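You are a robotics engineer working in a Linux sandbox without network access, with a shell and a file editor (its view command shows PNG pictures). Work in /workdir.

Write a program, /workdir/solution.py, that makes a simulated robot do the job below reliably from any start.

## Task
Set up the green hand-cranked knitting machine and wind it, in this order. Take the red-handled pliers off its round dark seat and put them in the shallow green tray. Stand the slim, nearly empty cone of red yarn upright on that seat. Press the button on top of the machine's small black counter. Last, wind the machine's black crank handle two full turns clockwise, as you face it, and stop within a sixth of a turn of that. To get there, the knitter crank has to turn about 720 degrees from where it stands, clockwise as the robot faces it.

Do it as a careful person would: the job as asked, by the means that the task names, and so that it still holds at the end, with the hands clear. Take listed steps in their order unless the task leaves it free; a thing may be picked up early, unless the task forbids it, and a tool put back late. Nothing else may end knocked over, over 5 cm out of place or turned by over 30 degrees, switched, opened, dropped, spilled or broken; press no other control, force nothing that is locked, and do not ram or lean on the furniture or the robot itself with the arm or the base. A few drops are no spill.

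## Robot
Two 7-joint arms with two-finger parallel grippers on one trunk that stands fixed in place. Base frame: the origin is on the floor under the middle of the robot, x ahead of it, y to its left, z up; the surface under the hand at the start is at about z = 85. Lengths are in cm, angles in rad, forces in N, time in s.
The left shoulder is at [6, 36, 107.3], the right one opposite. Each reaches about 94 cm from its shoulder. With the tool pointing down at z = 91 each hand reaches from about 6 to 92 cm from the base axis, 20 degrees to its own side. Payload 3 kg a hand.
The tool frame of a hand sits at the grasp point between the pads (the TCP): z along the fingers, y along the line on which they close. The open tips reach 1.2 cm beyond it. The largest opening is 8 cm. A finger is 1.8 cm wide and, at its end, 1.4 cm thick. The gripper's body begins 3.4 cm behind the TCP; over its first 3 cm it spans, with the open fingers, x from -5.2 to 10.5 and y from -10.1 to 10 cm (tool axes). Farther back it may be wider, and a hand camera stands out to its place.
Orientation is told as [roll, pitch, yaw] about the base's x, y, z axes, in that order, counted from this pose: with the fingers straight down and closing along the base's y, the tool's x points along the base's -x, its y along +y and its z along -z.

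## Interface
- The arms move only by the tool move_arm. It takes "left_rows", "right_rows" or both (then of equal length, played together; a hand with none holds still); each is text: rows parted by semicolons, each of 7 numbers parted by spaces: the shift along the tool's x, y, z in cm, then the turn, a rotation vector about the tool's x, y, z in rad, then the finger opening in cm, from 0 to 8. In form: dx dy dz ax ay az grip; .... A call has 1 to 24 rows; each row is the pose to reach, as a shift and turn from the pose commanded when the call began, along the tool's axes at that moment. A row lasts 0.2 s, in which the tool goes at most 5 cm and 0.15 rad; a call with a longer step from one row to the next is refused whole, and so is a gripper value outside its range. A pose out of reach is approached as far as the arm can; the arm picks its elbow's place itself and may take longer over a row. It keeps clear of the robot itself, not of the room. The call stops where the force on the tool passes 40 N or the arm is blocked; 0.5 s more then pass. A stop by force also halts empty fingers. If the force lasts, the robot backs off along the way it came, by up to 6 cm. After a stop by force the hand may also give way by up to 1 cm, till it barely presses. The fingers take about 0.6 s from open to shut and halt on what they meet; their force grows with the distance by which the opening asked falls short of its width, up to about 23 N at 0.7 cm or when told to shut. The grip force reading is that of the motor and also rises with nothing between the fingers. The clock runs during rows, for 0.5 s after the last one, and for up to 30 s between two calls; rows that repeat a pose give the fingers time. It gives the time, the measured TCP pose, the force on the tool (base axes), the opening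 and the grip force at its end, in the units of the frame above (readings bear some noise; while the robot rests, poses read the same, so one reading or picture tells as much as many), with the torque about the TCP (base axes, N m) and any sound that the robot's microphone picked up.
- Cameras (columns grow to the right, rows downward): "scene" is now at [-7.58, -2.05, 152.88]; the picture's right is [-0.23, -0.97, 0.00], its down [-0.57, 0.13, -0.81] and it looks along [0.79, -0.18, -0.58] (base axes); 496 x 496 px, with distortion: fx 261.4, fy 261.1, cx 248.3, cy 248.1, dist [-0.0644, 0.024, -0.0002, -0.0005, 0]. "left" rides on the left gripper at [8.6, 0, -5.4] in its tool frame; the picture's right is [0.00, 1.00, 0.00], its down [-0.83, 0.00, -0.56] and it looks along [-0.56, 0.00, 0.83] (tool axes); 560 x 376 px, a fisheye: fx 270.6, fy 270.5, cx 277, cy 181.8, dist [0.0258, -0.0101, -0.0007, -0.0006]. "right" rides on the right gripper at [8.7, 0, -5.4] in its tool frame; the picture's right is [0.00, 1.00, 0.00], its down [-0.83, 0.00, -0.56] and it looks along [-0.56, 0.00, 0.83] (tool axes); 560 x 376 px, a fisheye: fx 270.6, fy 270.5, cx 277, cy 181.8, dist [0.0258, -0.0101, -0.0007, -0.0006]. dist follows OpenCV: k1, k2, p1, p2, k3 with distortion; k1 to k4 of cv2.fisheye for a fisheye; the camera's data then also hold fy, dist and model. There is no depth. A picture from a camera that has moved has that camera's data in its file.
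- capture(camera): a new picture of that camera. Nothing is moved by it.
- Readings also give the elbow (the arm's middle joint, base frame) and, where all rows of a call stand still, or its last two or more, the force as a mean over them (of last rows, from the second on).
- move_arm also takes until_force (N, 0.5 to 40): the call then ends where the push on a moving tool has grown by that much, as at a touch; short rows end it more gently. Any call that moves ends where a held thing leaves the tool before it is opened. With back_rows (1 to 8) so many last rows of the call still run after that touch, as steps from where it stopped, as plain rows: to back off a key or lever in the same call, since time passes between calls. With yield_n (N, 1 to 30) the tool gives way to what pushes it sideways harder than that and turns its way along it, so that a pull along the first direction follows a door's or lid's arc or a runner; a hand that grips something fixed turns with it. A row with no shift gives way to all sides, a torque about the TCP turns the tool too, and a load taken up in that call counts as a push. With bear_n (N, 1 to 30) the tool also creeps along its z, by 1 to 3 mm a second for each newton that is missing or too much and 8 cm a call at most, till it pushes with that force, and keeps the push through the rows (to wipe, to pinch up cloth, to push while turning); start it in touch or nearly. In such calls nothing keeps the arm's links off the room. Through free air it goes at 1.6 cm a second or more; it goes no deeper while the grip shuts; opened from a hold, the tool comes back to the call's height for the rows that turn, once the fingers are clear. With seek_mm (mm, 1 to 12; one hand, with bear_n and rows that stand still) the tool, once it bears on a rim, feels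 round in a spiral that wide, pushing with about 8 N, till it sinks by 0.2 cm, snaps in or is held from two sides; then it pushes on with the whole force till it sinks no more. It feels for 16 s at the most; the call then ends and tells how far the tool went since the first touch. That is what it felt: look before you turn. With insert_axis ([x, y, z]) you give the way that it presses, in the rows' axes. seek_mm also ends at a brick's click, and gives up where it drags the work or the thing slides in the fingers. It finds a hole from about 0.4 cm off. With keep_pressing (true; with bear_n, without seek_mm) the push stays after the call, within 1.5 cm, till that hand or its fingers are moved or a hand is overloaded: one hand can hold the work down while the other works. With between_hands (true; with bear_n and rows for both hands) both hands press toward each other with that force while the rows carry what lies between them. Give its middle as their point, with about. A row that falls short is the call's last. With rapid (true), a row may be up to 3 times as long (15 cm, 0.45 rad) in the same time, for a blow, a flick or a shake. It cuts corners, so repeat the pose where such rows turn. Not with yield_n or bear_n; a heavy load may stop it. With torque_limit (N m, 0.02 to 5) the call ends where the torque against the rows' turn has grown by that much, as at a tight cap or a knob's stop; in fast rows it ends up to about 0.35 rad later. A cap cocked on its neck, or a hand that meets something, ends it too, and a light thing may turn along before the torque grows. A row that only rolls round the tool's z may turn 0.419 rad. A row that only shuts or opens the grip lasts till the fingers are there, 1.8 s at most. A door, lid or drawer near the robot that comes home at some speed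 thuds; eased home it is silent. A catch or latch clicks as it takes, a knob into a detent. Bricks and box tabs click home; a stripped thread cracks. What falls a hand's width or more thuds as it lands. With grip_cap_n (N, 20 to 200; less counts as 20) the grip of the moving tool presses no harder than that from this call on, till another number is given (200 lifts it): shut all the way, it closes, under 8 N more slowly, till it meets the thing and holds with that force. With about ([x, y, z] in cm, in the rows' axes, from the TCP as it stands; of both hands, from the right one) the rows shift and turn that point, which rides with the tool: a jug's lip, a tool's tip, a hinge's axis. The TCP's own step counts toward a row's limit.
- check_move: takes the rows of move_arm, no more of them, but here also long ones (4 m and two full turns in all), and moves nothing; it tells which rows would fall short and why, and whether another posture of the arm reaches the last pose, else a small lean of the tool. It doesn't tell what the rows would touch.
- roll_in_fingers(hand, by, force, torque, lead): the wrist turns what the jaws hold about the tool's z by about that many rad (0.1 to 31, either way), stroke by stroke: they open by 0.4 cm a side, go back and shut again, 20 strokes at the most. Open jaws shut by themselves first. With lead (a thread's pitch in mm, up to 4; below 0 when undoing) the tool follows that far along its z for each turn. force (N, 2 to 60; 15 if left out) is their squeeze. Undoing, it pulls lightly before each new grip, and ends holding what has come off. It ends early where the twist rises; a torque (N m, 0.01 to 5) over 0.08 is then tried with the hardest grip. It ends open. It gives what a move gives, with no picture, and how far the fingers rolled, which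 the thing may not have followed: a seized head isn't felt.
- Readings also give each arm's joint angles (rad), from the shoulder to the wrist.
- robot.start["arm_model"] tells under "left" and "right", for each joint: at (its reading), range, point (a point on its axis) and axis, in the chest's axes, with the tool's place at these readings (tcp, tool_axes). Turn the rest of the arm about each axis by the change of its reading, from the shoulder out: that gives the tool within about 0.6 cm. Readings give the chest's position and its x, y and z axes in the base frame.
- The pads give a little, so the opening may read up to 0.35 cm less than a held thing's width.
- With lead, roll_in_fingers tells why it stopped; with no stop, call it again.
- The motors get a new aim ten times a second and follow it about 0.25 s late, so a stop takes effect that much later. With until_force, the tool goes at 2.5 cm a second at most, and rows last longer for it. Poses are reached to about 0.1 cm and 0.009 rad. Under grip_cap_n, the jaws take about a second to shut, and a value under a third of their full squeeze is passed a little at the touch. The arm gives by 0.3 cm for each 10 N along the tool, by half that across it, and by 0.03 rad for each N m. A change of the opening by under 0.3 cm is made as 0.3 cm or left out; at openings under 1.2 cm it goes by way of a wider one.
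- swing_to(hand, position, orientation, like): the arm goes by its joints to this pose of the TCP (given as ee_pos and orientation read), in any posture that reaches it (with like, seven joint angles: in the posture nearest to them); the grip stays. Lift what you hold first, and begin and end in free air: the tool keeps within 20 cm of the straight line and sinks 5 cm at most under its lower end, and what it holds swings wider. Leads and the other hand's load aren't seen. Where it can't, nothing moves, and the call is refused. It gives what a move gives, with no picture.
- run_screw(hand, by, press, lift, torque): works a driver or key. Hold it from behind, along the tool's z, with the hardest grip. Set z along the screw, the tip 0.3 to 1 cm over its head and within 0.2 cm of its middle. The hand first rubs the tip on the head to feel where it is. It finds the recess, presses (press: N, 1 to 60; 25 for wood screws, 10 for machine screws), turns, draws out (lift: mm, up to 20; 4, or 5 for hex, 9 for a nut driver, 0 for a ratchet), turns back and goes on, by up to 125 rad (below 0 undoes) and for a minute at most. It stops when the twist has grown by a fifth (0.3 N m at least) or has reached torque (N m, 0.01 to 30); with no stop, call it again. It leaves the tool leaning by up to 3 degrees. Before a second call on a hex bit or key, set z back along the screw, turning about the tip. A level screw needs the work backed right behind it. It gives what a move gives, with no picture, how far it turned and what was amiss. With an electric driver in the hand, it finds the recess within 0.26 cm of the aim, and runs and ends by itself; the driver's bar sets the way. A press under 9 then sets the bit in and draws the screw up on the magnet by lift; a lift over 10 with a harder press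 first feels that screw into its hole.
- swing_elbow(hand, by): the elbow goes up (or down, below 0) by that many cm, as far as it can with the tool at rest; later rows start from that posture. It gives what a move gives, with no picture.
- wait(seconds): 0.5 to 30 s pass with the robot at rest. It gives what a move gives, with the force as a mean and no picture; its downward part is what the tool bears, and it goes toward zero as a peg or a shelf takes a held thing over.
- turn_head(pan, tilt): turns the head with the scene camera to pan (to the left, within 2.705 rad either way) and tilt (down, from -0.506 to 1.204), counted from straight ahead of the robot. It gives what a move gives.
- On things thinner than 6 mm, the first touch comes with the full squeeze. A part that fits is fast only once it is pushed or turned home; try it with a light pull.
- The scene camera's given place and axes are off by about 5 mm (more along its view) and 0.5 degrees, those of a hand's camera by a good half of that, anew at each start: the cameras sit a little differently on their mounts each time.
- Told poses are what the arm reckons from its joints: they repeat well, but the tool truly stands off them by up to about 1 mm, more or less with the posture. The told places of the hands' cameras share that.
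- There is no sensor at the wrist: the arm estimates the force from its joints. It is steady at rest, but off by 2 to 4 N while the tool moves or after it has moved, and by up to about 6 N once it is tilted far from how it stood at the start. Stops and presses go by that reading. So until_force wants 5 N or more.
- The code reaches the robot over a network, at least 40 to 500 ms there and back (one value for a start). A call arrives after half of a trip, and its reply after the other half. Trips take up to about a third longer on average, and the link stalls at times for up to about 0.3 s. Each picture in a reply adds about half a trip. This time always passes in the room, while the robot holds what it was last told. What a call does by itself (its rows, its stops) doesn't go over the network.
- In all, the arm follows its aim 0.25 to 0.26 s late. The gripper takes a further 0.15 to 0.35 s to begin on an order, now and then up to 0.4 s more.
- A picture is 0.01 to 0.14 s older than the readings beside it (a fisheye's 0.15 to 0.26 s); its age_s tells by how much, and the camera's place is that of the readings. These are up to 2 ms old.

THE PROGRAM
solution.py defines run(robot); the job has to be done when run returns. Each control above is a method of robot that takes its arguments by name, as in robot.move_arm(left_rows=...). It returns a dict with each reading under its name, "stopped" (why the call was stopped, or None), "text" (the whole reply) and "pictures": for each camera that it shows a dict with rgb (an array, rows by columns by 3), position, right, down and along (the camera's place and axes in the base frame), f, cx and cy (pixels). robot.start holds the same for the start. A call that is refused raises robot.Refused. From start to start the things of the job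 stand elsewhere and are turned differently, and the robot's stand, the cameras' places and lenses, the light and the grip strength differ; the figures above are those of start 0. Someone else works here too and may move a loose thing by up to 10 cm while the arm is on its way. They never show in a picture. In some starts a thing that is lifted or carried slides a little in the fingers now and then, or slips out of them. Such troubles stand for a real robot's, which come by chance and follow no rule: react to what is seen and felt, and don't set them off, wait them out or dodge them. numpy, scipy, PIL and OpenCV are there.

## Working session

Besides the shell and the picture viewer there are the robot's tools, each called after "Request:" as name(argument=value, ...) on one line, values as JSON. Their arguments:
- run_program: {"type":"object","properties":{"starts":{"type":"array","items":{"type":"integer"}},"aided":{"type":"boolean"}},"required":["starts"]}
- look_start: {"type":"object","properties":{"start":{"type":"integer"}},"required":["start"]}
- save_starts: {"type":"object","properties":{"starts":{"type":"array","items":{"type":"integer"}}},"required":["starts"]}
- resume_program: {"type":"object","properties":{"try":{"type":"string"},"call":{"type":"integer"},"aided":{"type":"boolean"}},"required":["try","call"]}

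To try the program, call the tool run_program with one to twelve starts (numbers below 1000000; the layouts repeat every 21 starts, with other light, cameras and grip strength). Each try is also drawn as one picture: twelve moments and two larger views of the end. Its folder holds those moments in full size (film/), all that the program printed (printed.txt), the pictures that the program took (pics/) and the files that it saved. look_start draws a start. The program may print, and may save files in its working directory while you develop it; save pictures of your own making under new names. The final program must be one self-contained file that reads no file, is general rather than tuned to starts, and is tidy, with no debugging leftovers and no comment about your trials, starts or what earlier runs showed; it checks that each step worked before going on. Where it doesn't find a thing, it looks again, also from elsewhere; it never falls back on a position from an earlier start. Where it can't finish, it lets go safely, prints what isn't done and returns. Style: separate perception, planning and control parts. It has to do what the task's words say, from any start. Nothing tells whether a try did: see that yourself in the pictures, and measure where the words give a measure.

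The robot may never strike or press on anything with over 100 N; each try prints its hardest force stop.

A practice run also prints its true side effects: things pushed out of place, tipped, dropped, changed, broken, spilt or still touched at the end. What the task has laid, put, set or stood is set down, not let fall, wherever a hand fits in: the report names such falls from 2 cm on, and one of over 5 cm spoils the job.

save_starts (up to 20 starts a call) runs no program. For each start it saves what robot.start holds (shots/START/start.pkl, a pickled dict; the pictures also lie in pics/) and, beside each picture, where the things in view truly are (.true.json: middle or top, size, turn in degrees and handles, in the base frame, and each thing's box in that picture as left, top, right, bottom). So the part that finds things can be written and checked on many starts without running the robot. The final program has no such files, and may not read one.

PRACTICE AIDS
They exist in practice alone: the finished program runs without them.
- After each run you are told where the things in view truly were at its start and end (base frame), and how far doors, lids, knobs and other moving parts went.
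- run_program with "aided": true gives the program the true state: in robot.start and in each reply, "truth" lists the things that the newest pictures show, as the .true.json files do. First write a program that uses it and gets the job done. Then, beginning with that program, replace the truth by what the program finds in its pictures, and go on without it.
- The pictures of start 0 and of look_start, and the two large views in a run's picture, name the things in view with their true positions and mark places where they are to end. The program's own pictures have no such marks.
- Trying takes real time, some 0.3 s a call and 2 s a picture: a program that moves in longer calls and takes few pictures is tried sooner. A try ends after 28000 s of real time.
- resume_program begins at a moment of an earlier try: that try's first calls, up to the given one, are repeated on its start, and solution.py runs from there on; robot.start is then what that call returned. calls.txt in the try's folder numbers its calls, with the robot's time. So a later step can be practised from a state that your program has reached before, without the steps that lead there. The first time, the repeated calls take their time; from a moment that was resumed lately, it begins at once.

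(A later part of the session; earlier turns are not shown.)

```bash
cd /workdir && cat src/b_percept.py
```

```text
# =============================================================================
# Perception: colour classes, and shape models fitted to their silhouettes
# =============================================================================

def ramp(value, no, yes):
    return np.clip((value - no) / (yes - no), 0, 1)


def likeness(rgb, colour):
    """How much each pixel looks like a colour class, from 0 to 1."""
    r, g, b = np.moveaxis(rgb.astype(np.float32) + 4, -1, 0)
    high, low = np.maximum(np.maximum(r, g), b), np.minimum(np.minimum(r, g), b)
    if colour == "enamel":
        terms = ramp(r / g, 0.92, 0.76), ramp(b / g, 1.02, 0.92), ramp(b / g, 0.45, 0.58), ramp(g, 35, 60)
    elif colour == "tray":
        terms = ramp(r / g, 0.75, 0.5), ramp(b / g, 0.72, 0.6), ramp(g, 25, 45)
    elif colour == "yarn":
        terms = ramp(g / r, 0.5, 0.2), ramp(b / r, 0.5, 0.3), ramp(r, 35, 60)
    elif colour == "red":
        terms = ramp(g / r, 0.72, 0.48), ramp((g - b) / r, 0.22, 0.13), ramp(r, 35, 60)
    elif colour == "grip":
        terms = likeness(rgb, "red"), ramp(g / r, 0.1, 0.17)
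    elif colour == "steel":
        terms = ramp(low / high, 0.74, 0.86), 0.45 + 0.55 * ramp(high, 85, 135)
    elif colour == "seat":
        terms = (ramp(low / high, 0.72, 0.86),)
    elif colour == "black":
        terms = ramp(high, 105, 65), ramp(high - low, 36, 20)
    elif colour == "orange":
        terms = ramp(g / r, 0.7, 0.62), ramp(g / r, 0.3, 0.4), ramp(b / r, 0.38, 0.28), ramp(r, 90, 130)
    else:
        raise ValueError(colour)
    return np.minimum.reduce(terms)


class View:
    """A picture with its camera; for a hand's camera also the tool's pose and opening."""

    def __init__(self, picture, tool=None, gap=8.0):
        self.rgb, self.tool, self.gap = np.ascontiguousarray(picture["rgb"]), tool, gap
        self.camera = Pose(picture["position"],
                           axes_from(np.array(picture["along"]), np.array(picture["right"])))
        self.focal = np.array([picture["f"], picture.get("fy", picture["f"])])
        self.centre = np.array([picture["cx"], picture["cy"]])
        self.dist = np.array(picture["dist"], float)
        self.fisheye = picture["model"] == "fisheye"

    def pixels(self, points):
        """Where points show in the picture, and whether they can be seen there."""
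        x, y, z = np.moveaxis(self.camera.local(points), -1, 0)
        off_axis = np.arctan2(np.hypot(x, y), z)
        if self.fisheye:
            scale = np.polyval([*self.dist[3::-1], 1], off_axis ** 2) * off_axis / (np.hypot(x, y) + 1e-9)
            u, v = x * scale, y * scale
        else:
            k1, k2, p1, p2, k3 = self.dist
            x, y = x / np.maximum(z, 1e-3), y / np.maximum(z, 1e-3)
            r2 = np.minimum(x * x + y * y, 9)
            scale = 1 + r2 * (k1 + r2 * (k2 + r2 * k3))
            u = x * scale + 2 * p1 * x * y + p2 * (r2 + 2 * x * x)
            v = y * scale + 2 * p2 * x * y + p1 * (r2 + 2 * y * y)
        uv = np.stack([u, v], -1) * self.focal + self.centre
        seen = (off_axis < 1.0) & (uv > 1).all(-1) & (uv < np.array(self.rgb.shape[1::-1]) - 2).all(-1)
        if self.tool is not None:
            seen &= ~self._behind_hand(points)
        return uv, seen

    def _behind_hand(self, points):
        """Whether the own fingers or gripper body cover the way to these points."""
        eye = self.tool.local(self.camera.p)
        ray = self.tool.local(points) - eye
        covered = np.zeros(ray.shape[:-1], bool)
        for face in (2.3, 1.1, 0.0, -1.1):
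            reach = (face - eye[0]) / np.minimum(ray[..., 0], -1e-6)
            y, z = np.abs(eye[1] + reach * ray[..., 1]), eye[2] + reach * ray[..., 2]
            covered |= (z < -3.1) & (y < 11)
            if face < 2:
                out = y - self.gap / 2
                covered |= (z < 1.5) & (out > -0.3) & (out < 1.5 + 0.5 * np.maximum(-z, 0))
        return covered

    def sample(self, points):
        """The picture's colours at a grid of points, and which of them are seen."""
        uv, seen = self.pixels(points)
        uv = np.clip(uv, -10, 5000).astype(np.float32)
        return cv2.remap(self.rgb, uv[..., 0], uv[..., 1], cv2.INTER_LINEAR), seen

    def blobs(self, colour, height, least, join=0.0, hidden=()):
        """Patches of a colour as they would lie at a height, largest first, each as its points."""
        cell = 0.5
        xs, ys = np.meshgrid(np.arange(15, 125, cell), np.arange(-95, 105, cell), indexing="ij")
        grid = np.stack([xs, ys, np.full_like(xs, height)], -1)
        rgb, seen = self.sample(grid)
        mask = ((likeness(rgb, colour) > 0.5) & seen).astype(np.uint8)
        for solid in hidden:
            rays = solid - self.camera.p
            shade = self.camera.p + rays * (height - self.camera.p[2]) / np.minimum(rays[:, 2:], -0.5)
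            corners = ((shade[:, 1::-1] - grid[0, 0, 1::-1]) / cell).astype(np.int32)
            cv2.fillConvexPoly(mask, cv2.convexHull(corners), 0)
        if join:
            lumps = cv2.dilate(mask, np.ones((int(join / cell),) * 2, np.uint8))
        else:
            lumps = mask = cv2.morphologyEx(mask, cv2.MORPH_OPEN, np.ones((5, 5), np.uint8))
        count, labels = cv2.connectedComponents(lumps)
        patches = [grid[(labels == i) & (mask > 0)] for i in range(1, count)]
        return sorted((p for p in patches if len(p) * cell ** 2 >= least), key=len, reverse=True)


class Window:
    """The surroundings of a point, redrawn as a distortion-free picture to paint models into."""

    def __init__(self, view, middle, radius, size=220, hidden=()):
        way = middle - view.camera.p
        self.camera = Pose(view.camera.p, axes_from(way, view.camera.R[:, 0]))
        half_angle = np.arcsin(min(radius / np.linalg.norm(way), 0.85))
        self.size, self.focal = size, size / 2 / np.tan(half_angle)
        u, v = (np.indices((size, size))[::-1] - size / 2) / self.focal
        self.rgb, self.seen = view.sample(self.camera(np.stack([u, v, np.ones_like(u)], -1)))
        self.seen &= self.paint([(solid, "hidden") for solid in hidden]) == 0
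        self._votes = {}

    def paint(self, parts):
        """An image of part numbers, from 1; later parts cover earlier ones."""
        image = np.zeros((self.size, self.size), np.uint8)
        for number, (points, _) in enumerate(parts, 1):
            local = self.camera.local(points)
            uv = local[:, :2] / np.maximum(local[:, 2:], 1.0) * self.focal + self.size / 2
            hull = cv2.convexHull(np.round(uv * 16).astype(np.int32))
            cv2.fillConvexPoly(image, hull, number, shift=4)
        return image

    def votes(self, colour):
        """Per pixel: 1 for this colour, -1 against it, 0 where nothing is known."""
        if colour not in self._votes:
            votes = np.zeros(self.seen.shape) if colour is None else 2 * likeness(self.rgb, colour) - 1
            self._votes[colour] = (votes * self.seen).astype(np.float32)
        return self._votes[colour]

    def score(self, parts):
        image = self.paint(parts)
        total = 0.0
        for number, (_, colour) in enumerate(parts, 1):
            if colour is not None:
                total += self.votes(colour)[image == number].sum()
        return total

    def agreement(self, parts, colour):
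        """Overlap over union of model and picture for one colour, and the share of the model seen."""
        numbers = [i for i, (_, c) in enumerate(parts, 1) if c == colour]
        model, shown = np.isin(self.paint(parts), numbers), self.votes(colour) > 0
        near = cv2.dilate(model.astype(np.uint8), np.ones((self.size // 8,) * 2, np.uint8)) > 0
        union = ((model & self.seen) | (shown & near)).sum()
        return (model & shown).sum() / max(union, 1), (model & self.seen).sum() / max(model.sum(), 1)


def climb(score, start, steps, halvings=5):
    """Pattern search for the values that maximise a score."""
    best, steps = np.array(start, float), np.array(steps, float)
    top = score(best)
    for _ in range(halvings):
        for _ in range(12):
            before = best
            for move in np.vstack([np.diag(steps), -np.diag(steps)]):
                if move.any() and (value := score(best + move)) > top:
                    best, top = best + move, value
            if best is before:
                break
            if (value := score(2 * best - before)) > top:
                best, top = 2 * best - before, value
        steps = steps / 2
    return best, top


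def placed(pose, parts):
    return [(pose(points), colour) for points, colour in parts]


def fit(windows, parts, pose_of, guesses, steps):
    """The pose at which a model best matches the windows, searched from the best of some guesses."""
    def score(values):
        shown = placed(pose_of(*values), parts)
        return sum(window.score(shown) for window in windows)

    guesses = sorted(guesses, key=score, reverse=True)[:4]
    rough = max((climb(score, guess, steps, 2) for guess in guesses), key=lambda found: found[1])
    return pose_of(*climb(score, rough[0], np.array(steps) / 2)[0])


def convincing(window, pose, parts, colour, overlap, share=0.35):
    found, seen = window.agreement(placed(pose, parts), colour)
    return found > overlap and seen > share


def pliers_parts():
    ball = rings([(-0.9, 0.45), (-0.5, 0.87), (0, 1), (0.5, 0.87), (0.9, 0.45)], count=8)
    parts = [(np.array([(x, s * w, z) for x, w in PLIERS_HEAD for s in (-1, 1) for z in (-0.4, 0.4)]), "steel")]
    for side in (-1, 1):
        knots = [ball * r + (x, side * y, 0) for x, y, r in PLIERS_HANDLE]
        parts += [(np.vstack(pair), "red") for pair in zip(knots, knots[1:])]
    return parts


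COUNTER_PARTS = [(box(*COUNTER), "black")]
MACHINE_PARTS = [(box(*PLATE), "enamel"),
                 (rings([(PLATE[1][2], SEAT_RADIUS), (SEAT_TOP, SEAT_RADIUS)]), "seat"), *COUNTER_PARTS]
TRAY_PARTS = [(np.vstack([box((*-np.array(TRAY_OUTER), TRAY_RIM - 0.6), (*TRAY_OUTER, TRAY_RIM)),
                          box((*(-0.5 - np.array(TRAY_INNER)), 0), (*(0.5 + np.array(TRAY_INNER)), 0))]), "tray")]
CONE_PARTS = [(rings(CONE_YARN), "yarn"), (rings(CONE_TUBE), None)]
PLIERS_PARTS = pliers_parts()


def cone_cover(cone):
    """What the cone hides, with a margin; nothing if its place is unknown."""
    return [] if cone is None else [cone(rings([(-0.5, 4.8), (CONE_HEIGHT + 0.7, 3.2)]))]


def pliers_cover(pliers):
    if pliers is None:
        return []
    return [pliers(box((2.5, -1.7, -0.7), (9.2, 1.7, 0.7))), pliers(box((-9.4, -3.2, -1.0), (2.5, 3.2, 1.0)))]


def head_cover(machine):
    """What the machine's head, legs and crank hide."""
    sweep = [handle_point(a, x) for a in np.arange(0, 6.3, 0.5) for x in (HANDLE_END - 1, HANDLE_ROOT)]
    return [machine(rings([(1.6, 11.5), (24, 13), (36, 9)], HEAD_AXIS)), machine(np.array(sweep))]


def find_machine(view):
    """The machine's pose from a picture that shows most of its base plate, or None."""
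    for patch in view.blobs("enamel", BENCH_Z + PLATE[1][2], 300, join=3)[:2]:
        middle = np.median(patch, axis=0)
        window = Window(view, middle, 55, size=130)
        guesses = [(middle[0] + dx, middle[1] + dy, yaw)
                   for dx in range(-24, 9, 4) for dy in range(4, 33, 4) for yaw in (-0.4, -0.2, 0, 0.2, 0.4)]
        rough = fit([window], MACHINE_PARTS, lambda x, y, yaw: Pose.flat(x, y, BENCH_Z, yaw), guesses, (2, 2, 0.06))
        if machine := refine_machine(view, rough):
            return machine
    return None


def refine_machine(view, guess, hidden=()):
    """The machine's pose near a guess, from its plate, seat and counter, or None."""
    window = Window(view, guess((0, -14, 2)), 34, size=340, hidden=[*head_cover(guess), *hidden])
    machine = fit([window], MACHINE_PARTS, lambda x, y, yaw: Pose.flat(x, y, guess.p[2], yaw),
                  [(*guess.p[:2], guess.yaw)], (0.8, 0.8, 0.02))
    return machine if convincing(window, machine, MACHINE_PARTS, "enamel", 0.65, 0.15) else None


def find_button(view, machine):
    """The top of the button, from the counter's outline, or None."""
    window = Window(view, machine(BUTTON - 2 * Z), 8)
    pose = fit([window], COUNTER_PARTS, lambda x, y: machine.moved((x, y, 0)), [(0, 0)], (0.4, 0.4))
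    good = convincing(window, pose, COUNTER_PARTS, "black", 0.6, 0.7) and pose.distance(machine) < 1.5
    return pose(BUTTON) if good else None


def find_crank(view, machine):
    """The crank's angle, clockwise from the bottom, or None."""
    rod = rings([(HANDLE_END, HANDLE_RADIUS), (HANDLE_ROOT, 0.9 * HANDLE_RADIUS)])[:, ::-1]
    window = Window(view, machine(((HANDLE_END + HANDLE_ROOT) / 2, *CRANK_AXIS)), 11,
                    hidden=[machine(box(np.array(COUNTER[0]) - 0.5, np.array(COUNTER[1]) + (0.5, 0.5, 1.3)))])

    def pose_of(angle):
        return machine * Pose(handle_point(angle, 0))

    handle = fit([window], [(rod, "black")], pose_of, np.arange(0, 6.28, 0.07)[:, None], (0.04,))
    if not convincing(window, handle, [(rod, "black")], "black", 0.45):
        return None
    _, y, z = machine.local(handle.p)
    return np.arctan2(y - CRANK_AXIS[0], CRANK_AXIS[1] - z)


def find_tray(view, bench, hidden=()):
    """The tray's pose, or None."""
    for patch in view.blobs("tray", bench + TRAY_RIM, 60, join=7)[:2]:
        middle = patch.mean(0)
        window = Window(view, middle, 19, size=260, hidden=hidden)
        tray = fit([window], TRAY_PARTS, lambda x, y, yaw: Pose.flat(x, y, bench, yaw),
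                   [(*middle[:2], yaw) for yaw in np.arange(0, 3.1, 0.2)], (1.5, 1.5, 0.1))
        if convincing(window, tray, TRAY_PARTS, "tray", 0.8, 0.25):
            return tray
    return None


def find_pliers(view, machine, tray=None, cone=None, guess=None):
    """The pose of the pliers where they lie, or None. They are looked for near a guess first."""
    hidden = cone_cover(cone)

    def lying(window, level, guesses):
        def pose_of(x, y, yaw):
            return Pose.flat(x, y, level, yaw) * Pose(3.5 * X)

        rough = fit([window], PLIERS_PARTS, pose_of, guesses, (0.8, 0.8, 0.1))
        level = surface_under(rough(X), machine, tray) + PLIERS_RISE
        return fit([window], PLIERS_PARTS, pose_of, [(*rough(-3.5 * X)[:2], rough.yaw)], (0.3, 0.3, 0.03))

    if guess is not None:
        window = Window(view, guess(-X), 11, size=320, hidden=hidden)
        pliers = lying(window, guess.p[2], [(*guess(-3.5 * X)[:2], guess.yaw)])
        if pliers.distance(guess) < 1.5 and convincing(window, pliers, PLIERS_PARTS, "red", 0.68, 0.5):
            return pliers
    for patch in view.blobs("grip", machine.p[2] + 2, 4, join=4, hidden=hidden)[:6]:
        if np.ptp(patch, axis=0).max() > 22:
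            continue
        level = surface_under(patch.mean(0), machine, tray) + PLIERS_RISE
        ray = patch.mean(0) - view.camera.p
        middle = view.camera.p + ray * (level - view.camera.p[2]) / ray[2]
        window = Window(view, middle, 15, size=320, hidden=hidden)
        pliers = lying(window, level, [(*middle[:2], yaw) for yaw in np.arange(0, 6.28, 0.2)])
        if convincing(window, pliers, PLIERS_PARTS, "red", 0.5, 0.6):
            return pliers
    return None


def tilted_cone(x, y, z, yaw, tilt):
    """The cone with its middle at a place and its axis tilted from upright toward a bearing."""
    return Pose((x, y, z), turn(2, yaw) @ turn(1, tilt)) * Pose(-CONE_HEIGHT / 2 * Z)


def find_cone(view, machine):
    """The pose of the cone, standing or lying, or None."""
    bench, lean = machine.p[2], np.pi / 2 + 0.09
    for patch in view.blobs("yarn", bench + 5, 30)[:3]:
        middle = np.median(patch, axis=0)
        ray = middle - view.camera.p
        spots = [view.camera.p + ray * (z - view.camera.p[2]) / ray[2] for z in bench + np.array([3, 6, 9, 12])]
        window = Window(view, spots[2], 17)

        def standing(x, y):
            return Pose((x, y, surface_under((x, y, 0), machine)))

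        def lying(x, y, yaw):
            return tilted_cone(x, y, surface_under((x, y, 0), machine) + cone_radius(CONE_HEIGHT / 2), yaw, lean)

        cone = fit([window], CONE_PARTS, standing, [spot[:2] for spot in spots], (1.5, 1.5))
        if not convincing(window, cone, CONE_PARTS, "yarn", 0.88):
            fallen = fit([window], CONE_PARTS, lying,
                         [(*spots[0][:2], yaw) for yaw in np.arange(0, 6.28, 0.3)], (1.5, 1.5, 0.15))
            cone = max(cone, fallen, key=lambda pose: window.score(placed(pose, CONE_PARTS)))
        if convincing(window, cone, CONE_PARTS, "yarn", 0.7, 0.5):
            return cone
    return None




def find_grip(view, parts, grip):
    """The tool's pose in the axes of the thing it holds, which may have slid or swivelled; or None."""
    def pose_of(dx, dz, swivel):
        return view.tool * Pose((dx, 0, dz), turn(1, swivel)) * grip.inverse()

    window = Window(view, view.tool(2 * X), 8, size=300)
    guesses = itertools.product((0, -1.5, 1.5), (0, 1), (0, -0.2, 0.2, -0.5, 0.5))
    pose = fit([window], parts, pose_of, guesses, (0.4, 0.4, 0.06))
    return pose.inverse() * view.tool if convincing(window, pose, parts, parts[-1][1] or parts[0][1], 0.6, 0.2) else None


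def find_winder(view):
    """The point of the bench under the orange winder that stands beside the machine, or None."""
    patches = view.blobs("orange", BENCH_Z + 9, 60, join=3)
    return np.array([*patches[0].mean(0)[:2], BENCH_Z]) if patches else None
```

```bash
cd /workdir && cat src/c_plan.py
```

```text
# =============================================================================
# Planning: arm kinematics, clearances, and the moves of each step
# =============================================================================

@dataclass
class Scene:
    """What is known of the bench."""
    machine: Pose = None
    tray: Pose = None
    cone: Pose = None
    pliers: Pose = None
    winder: np.ndarray = None
    crank: float = 0.0


UPPER_ARM, FOREARM, WRIST = np.array([(8.25, 0, 31.6), (-8.25, 0, 38.4), (-8.8, 0, 20.7)])
PARKED = np.array([-0.55, -0.7, 0.0, 2.2, 0.0, 1.64, 0.0])
JOINT_COST = np.array([1.0, 1.0, 0.8, 0.7, 0.6, 0.5, 0.25])
CAMERA_PLACE = np.array([8.6, 0.0, -5.4])
FINGER_REACH, OPEN = 1.2, 8.0

# Spheres that cover the arm, by link and in its axes, and the gripper, in the tool's axes.
LINK_SPHERES = {
    2: np.vstack([beads((0, 0, 10), (0, 0, 22), 2, 7.0), beads((8.25, -5, 31.6), (8.25, 5, 31.6), 2, 7.0)]),
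    3: beads((-8.25, 0, 9), (-8.25, 0, 21), 3, 6.8),
    4: np.vstack([beads((0, y, -11), (0, y, 0), 3, 5.0) for y in (-7.5, 7.5)] + [(0, 0, 0, 6.0)]),
}
HAND_SPHERES = np.vstack(
    [beads((x, -9.2, -4.3), (x, 9.2, -4.3), 9, 0.9) for x in (-1.2, 1.2)]
    + [beads((0, -8, z), (0, 8, z), 6, 2.4) for z in (-6.0, -9.5)]
    + [beads((0, -6.5, -12.3), (0, 6.5, -12.3), 2, 2.6), beads((0, 0, -13), (0, 0, -25), 4, 5.0),
       beads((-4.8, -1.1, -4.9), (-4.8, 1.1, -4.9), 3, 0.6), (-4.0, 0, -6.8, 1.8),
       (9.0, 0, -6.4, 2.1), (5.5, 0, -8.0, 1.6)])


def finger_spheres(gap):
    shape = [(x, y, 0.85, 0.35) for x in (-0.55, 0.55) for y in (0.35, 1.05)]
    shape += [(0, 0.9, -0.6, 0.9), (0, 1.5, -2.4, 1.1)]
    return np.array([(x, side * (gap / 2 + y), z, r) for x, y, z, r in shape for side in (-1, 1)])


def carried(spheres, places, axes):
    """Spheres given in a moving frame, at each of its places and axes."""
    centres = places[..., None, :] + spheres[:, :3] @ np.swapaxes(axes, -1, -2)
    return np.concatenate([centres, np.broadcast_to(spheres[:, 3:], centres.shape[:-1] + (1,))], -1)


def along(path, spheres):
    return carried(spheres, np.array([pose.p for pose in path]), np.array([pose.R for pose in path]))


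def gap_between(these, those):
    return (cdist(these[:, :3], those[:, :3]) - these[:, 3:] - those[:, 3]).min()


def line(start, end, step=2.5, turn_step=0.11):
    """Evenly spaced poses after start, up to end."""
    twist = rotvec(start.R.T @ end.R)
    count = int(max(1, np.ceil(start.distance(end) / step), np.ceil(np.linalg.norm(twist) / turn_step)))
    return [Pose(start.p + t * (end.p - start.p), start.R @ rotation(t * twist))
            for t in np.arange(1, count + 1) / count]


class Arm:
    """Kinematics of one arm; joint angles may come as arrays of postures."""

    def __init__(self, hand, model, chest):
        self.hand, self.sign = hand, np.sign(model["axis"][0][2])
        self.shoulder = np.array(chest) + model["point"][0]
        self.low, self.high = np.array(model["range"]).T

    def links(self, q):
        """Place and axes of each link; the last is the tool."""
        place, axes, links = np.broadcast_to(self.shoulder, q.shape[:-1] + (3,)), np.eye(3), []
        for joint, offset in enumerate((None, None, None, UPPER_ARM, FOREARM, None, WRIST)):
            if offset is not None:
                place = place + axes @ offset
            axes = axes @ (turn(1, q[..., joint]) if joint % 2 else turn(2, self.sign * q[..., joint]))
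            links.append((place, axes))
        return links

    def tool(self, q):
        return Pose(*self.links(q)[-1])

    def spheres(self, q, extra=None):
        """Spheres that cover the arm, and those given in the tool's axes."""
        links = self.links(q)
        parts = [carried(spheres, *links[i]) for i, spheres in LINK_SPHERES.items()]
        return np.concatenate(parts + ([] if extra is None else [carried(extra, *links[-1])]), -2)

    def slack(self, q):
        """How far the nearest joint is from its limit, or the elbow from being stretched."""
        return np.minimum(np.minimum(q - self.low, self.high - q).min(-1), q[..., 3] - 0.5)

    def postures(self, pose, spacing=0.06):
        """All postures that reach a pose, one set for each of a row of angles of the last joint."""
        q7 = np.arange(self.low[6], self.high[6], spacing)
        hand = pose.R @ turn(2, -self.sign * q7)
        reach = pose.p - hand @ WRIST - self.shoulder
        upper, fore = np.linalg.norm(UPPER_ARM), np.linalg.norm(FOREARM)
        bend = ((reach ** 2).sum(1) - upper ** 2 - fore ** 2) / (2 * upper * fore)
        q4 = np.arccos(UPPER_ARM @ FOREARM / upper / fore) + np.arccos(np.clip(bend, -1, 1))
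        in_fore, in_hand = turn(1, -q4) @ UPPER_ARM + FOREARM, np.einsum("nji,nj->ni", hand, reach)
        pitch = in_fore[:, 2] / np.hypot(in_hand[:, 0], in_hand[:, 2])
        found = []
        for wrist, flip in itertools.product((1, -1), repeat=2):
            q6 = wrist * np.arccos(np.clip(pitch, -1, 1)) - np.arctan2(in_hand[:, 0], in_hand[:, 2])
            roll = bearing(in_fore.T) - bearing(np.einsum("nij,nj->in", turn(1, q6), in_hand))
            m = hand @ turn(1, -q6) @ turn(2, -roll) @ turn(1, -q4)
            q = np.column_stack([self.sign * np.arctan2(flip * m[:, 1, 2], flip * m[:, 0, 2]),
                                 flip * np.arccos(np.clip(m[:, 2, 2], -1, 1)),
                                 self.sign * np.arctan2(flip * m[:, 2, 1], -flip * m[:, 2, 0]),
                                 q4, self.sign * roll, q6, q7])
            middle = (self.low + self.high) / 2
            q = wrap(q - middle) + middle
            found.append(q[(np.abs(bend) < 1) & (np.abs(pitch) < 1) & (self.slack(q) > 0.1)])
        return np.vstack(found)

    def follow(self, q, path):
        """The postures through which the arm goes along a path, and for which starts it keeps up."""
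        trail, good = [q], np.ones(len(q), bool)
        for pose in path:
            for _ in range(3):
                links = self.links(q)
                place, axes = links[-1]
                hinges = [m[..., 1] if i % 2 else self.sign * m[..., 2] for i, (_, m) in enumerate(links)]
                hinges, levers = np.stack(hinges, -1), np.stack([place - p for p, _ in links], -1)
                jacobian = np.concatenate([np.cross(hinges, levers, axis=1) / 100, hinges], 1)
                error = np.hstack([(pose.p - place) / 100, np.cross(axes, pose.R[None], axis=1).sum(-1) / 2])
                square = jacobian @ np.swapaxes(jacobian, 1, 2) + 1e-5 * np.eye(6)
                q = q + (np.swapaxes(jacobian, 1, 2) @ np.linalg.solve(square, error[..., None]))[..., 0]
            good &= (np.abs(error).max(1) < 0.003) & (self.slack(q) > 0.08) & (np.abs(q - trail[-1]).max(1) < 0.4)
            trail.append(q)
            if not good.any():
                break
        return np.array(trail), good


def aimed(heading, tilt, camera_over):
    """Tool axes tilted from straight down toward a heading, the fingers closing level."""
    return turn(2, heading) @ turn(1, -tilt) @ FINGERS_DOWN @ turn(2, np.pi * camera_over)


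def resting(axes, point, level):
    """The tool pose whose open fingertips stand about a point, just above a surface."""
    tips = carried(finger_spheres(OPEN), np.zeros(3), axes)
    x, y, _ = point - 0.7 * axes[:, 2]
    return Pose((x, y, level + 0.2 - (tips[:, 2] - tips[:, 3]).min()), axes)


class Cargo:
    """A thing to be carried. A grip is the tool's pose in the thing's own axes."""
    name: str
    spheres: np.ndarray
    halts: tuple    # (back, up) from a grip to the places where the hand stops to look, far ones first
    heights: tuple  # over the seat, at which it may be carried
    widths: tuple   # least and greatest opening that tells of a proper hold
    release: float  # opening that lets it go

    def stations(self, tool):
        return [tool.backed(back).moved(up * Z) for back, up in self.halts]

    def approach(self, tool, step=2.0):
        stops = [*self.stations(tool), tool]
        return stops[:1] + [pose for a, b in zip(stops, stops[1:]) for pose in line(a, b, step)]

    def held(self, grip):
        """Its spheres in the tool's axes."""
        return np.column_stack([grip.local(self.spheres[:, :3]), self.spheres[:, 3]])


class Pliers(Cargo):
    name, halts, heights, widths, release = "pliers", ((6.0, 6.0), (2.0, 2.0)), (3.0, 7.0, 20.0), (4.0, 5.9), 6.2
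    spheres = np.vstack([beads((0.9, 1.5 * s, 0), (-4, 2.05 * s, 0), 6, 0.78) for s in (-1, 1)]
                        + [beads((-5, 2.05 * s, 0), (-8, 2.05 * s, 0), 4, 0.72) for s in (-1, 1)]
                        + [beads((2.2, 0.7 * s, 0), (7, 0.65 * s, 0), 7, 0.6) for s in (-1, 1)] + [(8, 0, 0, 0.65)])

    def grips(self):
        """(cost, grip) across both handles, near the balance point."""
        for pitch, roll, over in itertools.product(np.radians(np.arange(-36, 37, 6)),
                                                   np.radians([0, -4, 4, -8, 8]), (True, False)):
            axes = turn(0, roll) @ aimed(0, pitch, over)
            yield 2.5 * abs(pitch) + 8 * abs(roll), resting(axes, 0.2 * X, -PLIERS_RISE)

    def goals(self, scene):
        """(cost, pose) on the tray's floor; the more room round them, the cheaper."""
        for yaw, half_turn in itertools.product(np.radians([0, -12, 12, -22, 22]), (0, np.pi)):
            spheres = carried(self.spheres, np.zeros(3), turn(2, yaw + half_turn))
            low, high = (spheres[:, :2] - spheres[:, 3:]).min(0), (spheres[:, :2] + spheres[:, 3:]).max(0)
            spare = (TRAY_INNER - (high - low) / 2).min()
            yield 3 * (1.5 - spare), scene.tray * Pose.flat(*(-(low + high) / 2), TRAY_FLOOR + PLIERS_RISE,
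                                                           yaw + half_turn)

    def arrived(self, scene):
        in_tray = scene.tray.local(scene.pliers(self.spheres[:, :3]))
        return (np.abs(in_tray[:, :2]) < np.array(TRAY_INNER) + 0.1).all()


class Cone(Cargo):
    name, halts, heights, widths, release = "cone", ((10.0, 10.0), (6.5, 1.5)), (2.0, 4.0, 8.0, 14.0), (4.6, 7.2), OPEN
    spheres = np.vstack([(0, 0, z, cone_radius(z)) for z in (4, 6.5, 9, 11.5, 13.5)]
                        + [np.column_stack([rings([(z, r)], count=10), np.full(10, s)])
                           for z, r, s in ((0.8, 2.9, 0.8), (14.8, 1.8, 0.8), (16.9, 1.35, 0.5))])

    def grips(self):
        """(cost, grip) on the upper yarn, as deep as the hand allows."""
        for (tilt, depth), heading in itertools.product(
                ((1.45, 5.0), (1.3, 4.0), (1.1, 2.9), (0.85, 2.1), (1.66, 5.0)), np.arange(0, 6.2, np.pi / 8)):
            cost = 0.6 * (5 - depth) + 2 * max(tilt - 1.5, 0)
            yield cost, Pose((CONE_HEIGHT - depth) * Z, aimed(heading, tilt, True))

    def goals(self, scene):
        for yaw in np.arange(0, 6.2, np.pi / 12):
            yield 0.0, scene.machine * Pose.flat(0, 0, SEAT_TOP, yaw)

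    def arrived(self, scene):
        return upright(scene.cone) and np.hypot(*scene.machine.local(scene.cone.p)[:2]) < 2.5


PLIERS, CONE = Pliers(), Cone()


class Room:
    """Everything that one arm has to keep clear of, as boxes, upright drums, rods and spheres."""

    def __init__(self, scene, other_arm, without=()):
        m = scene.machine
        self.floor = m.p[2]
        self.boxes = [(m, *PLATE), (m, *GEARBOX),
                      (m, np.array(COUNTER[0]) - 0.2, np.array(COUNTER[1]) + 0.2),
                      (m, (22, -80, 0), (60, 200, 10)),       # the bench's back rail
                      (m, (-45, 64, 0), (60, 200, 26)),       # the neighbouring workplace
                      (m, (-18, 60, 0), (60, 200, 60))]
        self.drums = [(m((*HEAD_AXIS, 0)), *drum) for drum in HEAD_DRUMS] + [(m.p, 0, SEAT_TOP, SEAT_RADIUS)]
        self.rods = [(m(a), m(b), 1.5) for a, b in zip(MAST, MAST[1:])]
        self.bodies = [other_arm]
        if "button" not in without:
            self.drums.append((m(BUTTON * (1, 1, 0)), 0, BUTTON[2], 1.3))
        if "crank" not in without:
            root = m(handle_point(scene.crank, HANDLE_ROOT))
            self.rods += [(m(handle_point(scene.crank, HANDLE_END + 1)), root, 2.0),
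                          (root, m((HANDLE_ROOT, *CRANK_AXIS)), 2.0)]
        if scene.winder is not None:
            self.drums.append((scene.winder, 0, 15, 10.5))
            self.rods.append((scene.winder + 7 * Z, scene.winder + m.R @ (-17, 0, 4), 3.0))
        if scene.tray is not None:
            (a, b), (c, d) = np.array(TRAY_INNER) - 0.1, np.array(TRAY_OUTER) + 0.2
            self.boxes += [(scene.tray, (*low, 0), (*high, TRAY_RIM)) for low, high in
                           (((a, -d), (c, d)), ((-c, -d), (-a, d)), ((-c, b), (c, d)), ((-c, -d), (c, -b)))]
        for cargo in (PLIERS, CONE):
            pose = getattr(scene, cargo.name)
            if pose is not None and cargo.name not in without:
                self.bodies.append(carried(cargo.spheres, pose.p, pose.R))

    def clearance(self, spheres):
        """The smallest gap between each set of spheres and the room."""
        shape, points = spheres.shape[:-1], spheres[..., :3].reshape(-1, 3)
        gap = points[:, 2] - self.floor

        def outside(*excess):
            return np.sqrt(sum(np.maximum(e, 0) ** 2 for e in excess)) + np.minimum(np.maximum.reduce(excess), 0)

        for pose, low, high in self.boxes:
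            local = pose.local(points)
            gap = np.minimum(gap, outside(*np.maximum(low - local, local - high).T))
        for foot, low, high, radius in self.drums:
            x, y, z = (points - foot).T
            gap = np.minimum(gap, outside(np.hypot(x, y) - radius, np.maximum(low - z, z - high)))
        for a, b, radius in self.rods:
            t = np.clip((points - a) @ (b - a) / ((b - a) @ (b - a)), 0, 1)
            gap = np.minimum(gap, np.linalg.norm(points - a - t[:, None] * (b - a), axis=1) - radius)
        for body in self.bodies:
            near = (np.abs(points - body[:, :3].mean(0)) < np.ptp(body[:, :3], axis=0) + 16).all(1)
            if near.any():
                gap[near] = np.minimum(gap[near], (cdist(points[near], body[:, :3]) - body[:, 3]).min(1))
        return (gap.reshape(shape) - spheres[..., 3]).min(-1)


class Planner:
    """Plans for one arm, from the posture it is in. Later attempts at a step vary their choices."""

    def __init__(self, arm, posture, scene, other_arm, attempt=0):
        self.arm, self.posture, self.scene, self.other_arm = arm, posture, scene, other_arm
        self.random, self.variety = np.random.default_rng(attempt), 0.3 * attempt

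    def room(self, *without):
        return Room(self.scene, self.other_arm, without)

    def outward(self, point):
        return bearing(point - self.arm.shoulder)

    def self_clearance(self, q):
        """Gap between the wrist or hand and the robot's own arm base, upper arm and head post."""
        links = self.arm.links(q)
        ends = carried(np.array([(0, 0, -4, 11), (0, 0, -22, 10)]), *links[-1])
< truncated lines 296-332 >
..., 4]]) - 1.3, 0).sum(-1))

    def hand_fits(self, room, path, gap, body=0.3, fingers=0.05):
        return (room.clearance(along(path, HAND_SPHERES)).min() > body
                and room.clearance(along(path, finger_spheres(gap))).min() > fingers)

    def swing(self, goal, gap, load=None, without=()):
        """Postures that lead to a goal by straight joint moves through free air, or None."""
        room, start = self.room(*without), self.posture
        extra = np.vstack([HAND_SPHERES, finger_spheres(gap)] + ([] if load is None else [load]))

        def margin(q):
            return np.minimum(room.clearance(self.arm.spheres(q, extra)), self.self_clearance(q) + 4)

        ends = np.array([start, goal])
        at_ends = np.minimum(margin(ends), 4) - 0.5

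        def free(a, b):
            q = np.linspace(a, b, int(np.abs(b - a).max() / 0.04) + 2)
            away = np.abs(q[:, None] - ends).max(-1)
            return (margin(q) > np.minimum((at_ends + 6 * away).min(1), 3.5)).all()

        options = [[]]
        for count, spread in ((1, 0.2), (1, 0.5), (2, 0.3), (2, 0.8)):
            batch = []
            for _ in range(60):
                shares = np.sort(self.random.random(count))[:, None]
                vias = start + shares * (goal - start) + self.random.normal(0, spread, (count, 7))
                vias[:, 1] -= self.random.random(count) * 0.9 * np.sign(vias[:, 1] + 0.8)
                batch.append(list(np.clip(vias, self.arm.low + 0.15, self.arm.high - 0.15)))
            options += sorted(batch, key=lambda v: (np.abs(np.diff([start, *v, goal], axis=0)) @ JOINT_COST).sum())
        for vias in options:
            stops = [start, *vias, goal]
            if (margin(np.array(stops))[1:-1] > 4).all() and all(free(a, b) for a, b in zip(stops, stops[1:])):
                return stops[1:]
        return None

    def viewpoints(self, target, distance):
        """(cost, posture) pairs from which the hand's camera has a free view of a point, best first."""
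        room, found = self.room(), []
        for side, slant, over in itertools.product((0, -0.6, 0.6, -1.3, 1.3), (0.2, 0.45, 0.7, 0.95), (True, False)):
            sight = turn(2, self.outward(target) + side) @ turn(1, -slant) @ -Z
            axes = aimed(self.outward(target) + side, slant + (0.72 if over else -0.72), over)
            eye = target - distance * sight
            pose = Pose(eye - axes @ CAMERA_PLACE, axes)
            if (self.hand_fits(room, [pose], OPEN, 5, 5)
                    and room.clearance(beads(eye, target - 11 * sight, 8, 3.5)) > 0
                    and (start := self.best_start(room, [pose]))):
                found.append((start[0] + 1.5 * slant + 0.4 * abs(side), start[1]))
        return sorted(found, key=lambda option: option[0])

    def visit(self, cargo, tool, gap, room):
        """Cost and posture for coming at a tool pose from its standoff, or None."""
        path = cargo.approach(tool)
        if not len(self.arm.postures(tool)) or not self.hand_fits(room, path, gap):
            return None
        return self.best_start(room, path)

    def carries(self, cargo, grip, start, end):
        """Ways to carry a thing from one tool pose to another, low and short ones first.

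        Each is three legs: up, across, down.
        """
        room = self.room(cargo.name)
        load = np.vstack([cargo.held(grip), finger_spheres(cargo.release)])
        up_from, up_to = (pose.R @ grip.R.T @ Z for pose in (start, end))
        righting = unit(np.cross(up_from, up_to)) * np.arccos(np.clip(up_from @ up_to, -1, 1))
        spin = rotvec(end.R @ (rotation(righting) @ start.R).T)[2]
        middle = (start.p + end.p) / 2
        inward = unit((self.arm.shoulder - middle) * (1, 1, 0))
        vias = [middle] + [middle + reach * turn(2, angle) @ inward
                           for reach in (8, 16, 26) for angle in np.arange(0, 6.2, np.pi / 4)]
        options = []
        for height, via, angle in itertools.product(cargo.heights, vias, (spin, spin - np.copysign(2 * np.pi, spin))):
            length = np.linalg.norm(via - start.p) + np.linalg.norm(end.p - via)
            options.append((length + 2 * height + 10 * abs(angle), height, via, angle, length))
        for _, height, via, angle, length in sorted(options, key=lambda option: option[0]):
            if abs(angle) > 4.4:
                continue
            count = int(max(length / 2.0, (abs(angle) + np.linalg.norm(righting)) / 0.09)) + 2
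            shares = np.linspace(0, 1, count)
            axes = turn(2, shares * angle) @ rotation(shares[:, None] * righting) @ start.R
            bend = (0, np.clip(np.linalg.norm(via - start.p) / max(length, 1e-3), 0.01, 0.99), 1)
            places = np.column_stack([np.interp(shares, bend, c) for c in zip(start.p, via, end.p)])
            hanging = carried(load, np.zeros((count, 3)), axes)
            places[:, 2] = room.floor + SEAT_TOP + height - (hanging[..., 2] - hanging[..., 3]).min(1)
            if (room.clearance(carried(load, places, axes)).min() < 1.0
                    or room.clearance(carried(HAND_SPHERES, places, axes)).min() < 1.5):
                continue
            across = [Pose(p, R) for p, R in zip(places, axes)]
            up, down = line(start, across[0], 1.5), line(across[-1], end, 1.5)
            if room.clearance(along(up + down, HAND_SPHERES)).min() > 0.2:
                yield up, across[1:], down

    def landings(self, cargo, grip, start):
        """(cost, tool pose, posture) in which a grip can set a thing down at one of its goals, best first."""
        room, found = self.room(cargo.name), []
        for cost, goal in cargo.goals(self.scene):
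            if visit := self.visit(cargo, goal * grip, cargo.release, room):
                found.append((cost + visit[0] + 0.3 * start.angle(goal * grip), goal * grip, visit[1]))
        return sorted(found, key=lambda landing: landing[0])

    def transfer(self, cargo):
        """The best pick from which a thing can be brought to a goal: (cost, posture, grip), or None."""
        pose, room, free_room = getattr(self.scene, cargo.name), self.room(), self.room(cargo.name)
        picks = [(cost + visit[0], visit[1], grip) for cost, grip in cargo.grips()
                 if (visit := self.visit(cargo, pose * grip, OPEN, room))]
        by_swing, tries = None, 0
        for cost, posture, grip in sorted(picks, key=lambda pick: pick[0])[:25]:
            tool = pose * grip
            for end_cost, end, _ in self.landings(cargo, grip, tool)[:4]:
                by_swing = by_swing or (cost + end_cost + 5, posture, grip)
                for up, across, down in itertools.islice(self.carries(cargo, grip, tool, end), 0, 12, 4):
                    if start := self.best_start(free_room, cargo.approach(tool) + up + across + down):
                        return cost + end_cost, start[1], grip
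                    tries += 1
            if tries > 40:
                break
        return by_swing

    def delivery(self, cargo, grip, start):
        """The way from the present pose to a goal with the thing in hand, as its three legs, or None."""
        for _, end, _ in self.landings(cargo, grip, start)[:8]:
            for up, across, down in itertools.islice(self.carries(cargo, grip, start, end), 16):
                if self.can_follow(up + across + down, cargo.name):
                    return up, across, down
        return None

    def pinches(self):
        """(cost, tool pose, pose that the pliers take as it shuts), also askew and far from their middle."""
        pliers = self.scene.pliers
        for (site, most_skew), share, half_turn, pitch, roll, over in itertools.product(
                ((5.9, 0.95), (4.6, 0.7), (-0.3, 0.4), (-4.5, 0.35), (-6.5, 0.38)), (0, -0.5, 0.5, -0.8, 0.8, -1, 1), (0, np.pi),
                np.radians([15, 25, 35, 42, 47, 51]), np.radians([0, -3, 3, -6, 6]), (True, False)):
            point, yaw = pliers(site * X), pliers.yaw + share * most_skew
            if abs(wrap(yaw + half_turn - self.outward(point))) < 1.3:
                axes = turn(2, yaw + half_turn) @ turn(0, roll) @ aimed(0, pitch, over)
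                yield (1.5 * share ** 2 + pitch + 4 * abs(roll), resting(axes, point, pliers.p[2] - PLIERS_RISE),
                       Pose.flat(*point, yaw) * Pose(-site * X))

    def drag(self):
        """Slide pliers that cannot be picked nearer: (cost, posture, grip, path in the tool's axes), or None."""
        room, free_room = self.room(), self.room("pliers")
        for cost, pinch, pinched in sorted(self.pinches(), key=lambda option: option[0]):
            grip, load = self.scene.pliers.inverse() * pinch, PLIERS.held(pinched.inverse() * pinch)
            if (not len(self.arm.postures(pinch)) or gap_between(load, HAND_SPHERES) < 0.15
                    or gap_between(PLIERS.held(grip), finger_spheres(OPEN)) < 0.35):
                continue
            approach = PLIERS.approach(pinch, 1.0)
            if not self.hand_fits(room, approach, OPEN) or not self.best_start(free_room, approach):
                continue
            for end in self.drag_ends(pinch, pinched):
                slide = line(pinch, end, 1.0, 0.06)
                if (self.hand_fits(free_room, slide, OPEN)
                        and free_room.clearance(along(slide, load) + (0, 0, 1.5, 0.5)).min() > 0.3
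                        and (start := self.best_start(free_room, approach + slide))):
                    return cost + start[0], start[1], grip, [pinch.inverse() * pose for pose in slide]
        return None

    def drag_ends(self, pinch, pinched):
        """Tool poses that bring pinched pliers nearer and more in line with the arm, best first."""
        out, ends = self.outward(pinch.p), []
        squaring = np.clip(wrap(2 * (out - pinched.yaw)) / 2, -0.7, 0.7)
        for pull, swerve, share in itertools.product((7, 4), (0, 0.5, -0.5), (1, 0.5, 0)):
            end = Pose(pinch.p - pull * turn(2, out + swerve) @ X, turn(2, share * squaring) @ pinch.R)
            off_seat = np.hypot(*self.scene.machine.local((end * pinch.inverse() * pinched)(X))[:2]) - SEAT_RADIUS
            astride_its_edge = max(2.5 - abs(off_seat), 0)
            ends.append((abs(swerve) - 0.3 * pull - 3 * share * abs(squaring) + astride_its_edge, end))
        return [end for _, end in sorted(ends, key=lambda option: option[0])]

    def press(self, button):
        """The shut fingers over the button: (cost, posture, pose with their tip on it), or None."""
        room, options = self.room("button"), []
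        for heading, pitch, over in itertools.product(np.arange(-3, 3.2, 0.5), (0, 0.15, 0.3, 0.45), (True, False)):
            axes = aimed(self.outward(button) + heading, pitch, over)
            low_edge = -np.sign(axes[2, 0]) * min(4 * pitch, 0.7)
            tool = Pose(button - axes @ (low_edge, 0, FINGER_REACH), axes)
            path = [tool.moved(9 * Z), *line(tool.moved(9 * Z), tool)]
            spare = room.clearance(along(path, HAND_SPHERES)).min()
            if spare > 1.5 and (start := self.best_start(room, path)):
                options.append((start[0] + 4 * pitch + 0.5 * max(3.5 - spare, 0), start[1], tool))
        return min(options, key=lambda option: option[0], default=None)

    def winding(self, angle, goal):
        """How to hold the hand for winding from one angle to another: (cost, posture, fork), or None."""
        room, options = self.room("crank"), []
        holds = [(3 * abs(droop - 0.3) + 3 * abs(swivel), droop, swivel)
                 for droop in (0.2, 0.35, 0.5, 0.62) for swivel in (0, -0.2, 0.2, -0.4, 0.4)]
        for cost, droop, swivel in sorted(holds):
            if options and min(option[0] for option in options) < cost + 1.5:
                break
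            fork = Fork(self.scene.machine, droop, swivel)
            path = [fork.waiting(angle), *fork.entry(angle)]
            for start, end in fork.strokes(angle, goal):
                path += fork.reset(path[-1], start, end) + fork.stroke(start, end)
            path += fork.exit(path[-1], goal)
            if self.hand_fits(room, path, Fork.GAP, 1.3, 1.3) and (start := self.best_start(room, path)):
                options.append((cost + start[0], start[1], fork))
        return min(options, key=lambda option: option[0], default=None)


@dataclass(frozen=True)
class Fork:
    """The open fingers round the crank's handle.

    The handle does not spin on its pin, so it is held loosely and the hand rolls with it, one pad
    always pushing square on. Twice a turn, with the handle at one side, the hand rolls back.
    """
    machine: Pose
    droop: float
    swivel: float
    GAP, DEPTH = 6.0, 1.7

    def at(self, angle, roll=0.0):
        """The tool centred on the handle."""
        axes = aimed(self.swivel, np.pi / 2 - self.droop, True) @ turn(2, roll)
        return self.machine * Pose(handle_point(angle, HANDLE_END + self.DEPTH), axes)

    def pushing(self, angle, roll):
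        """The tool with its trailing pad against the handle."""
        tool = self.at(angle, roll)
        ahead = tool.R[:, 1] * np.sign(tool.R[:, 1] @ self.machine.R @ (0, np.cos(angle), np.sin(angle)))
        slope = ahead @ self.machine.R[:, 0]
        upright_share = np.sqrt(1 - slope ** 2)
        bulk = max(self.DEPTH * slope + HANDLE_RADIUS * upright_share,
                   (HANDLE_RADIUS - FINGER_REACH * slope) / upright_share)
        return tool.moved((self.GAP / 2 - bulk) * ahead)

    def waiting(self, angle):
        return self.at(angle).moved(self.machine.R @ (-5.5, 0, 3))

    def entry(self, angle):
        return line(self.waiting(angle), self.at(angle), 1.0)

    def exit(self, tool, angle):
        return line(tool, self.at(angle)) + line(self.at(angle), self.waiting(angle))

    @staticmethod
    def strokes(angle, goal):
        sides = np.pi * (np.arange(np.floor(angle / np.pi), goal / np.pi + 1) + 0.5)
        stops = [angle, *sides[(sides > angle + 0.4) & (sides < goal - 0.4)], goal]
        return list(zip(stops, stops[1:]))

    @staticmethod
    def level_angle(start, end):
        """The angle of a stroke at which the camera is on top."""
        return np.pi * np.round((start + end) / 2 / np.pi)

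    def reset(self, tool, start, end):
        """Roll back round the resting handle, to where a stroke begins."""
        level, ready = self.at(start), self.at(start, start - self.level_angle(start, end))
        return line(tool, level, turn_step=0.13) + line(level, ready, turn_step=0.13)

    def stroke(self, start, end):
        """Push the handle from one angle to another, then centre the fingers on it again."""
        level = self.level_angle(start, end)
        angles = np.linspace(start, end, int((end - start) / 0.11) + 2)
        path = [self.pushing(angle, angle - level) for angle in (start, *angles, end)]
        return path + line(path[-1], self.at(end, end - level), 1.0)
```

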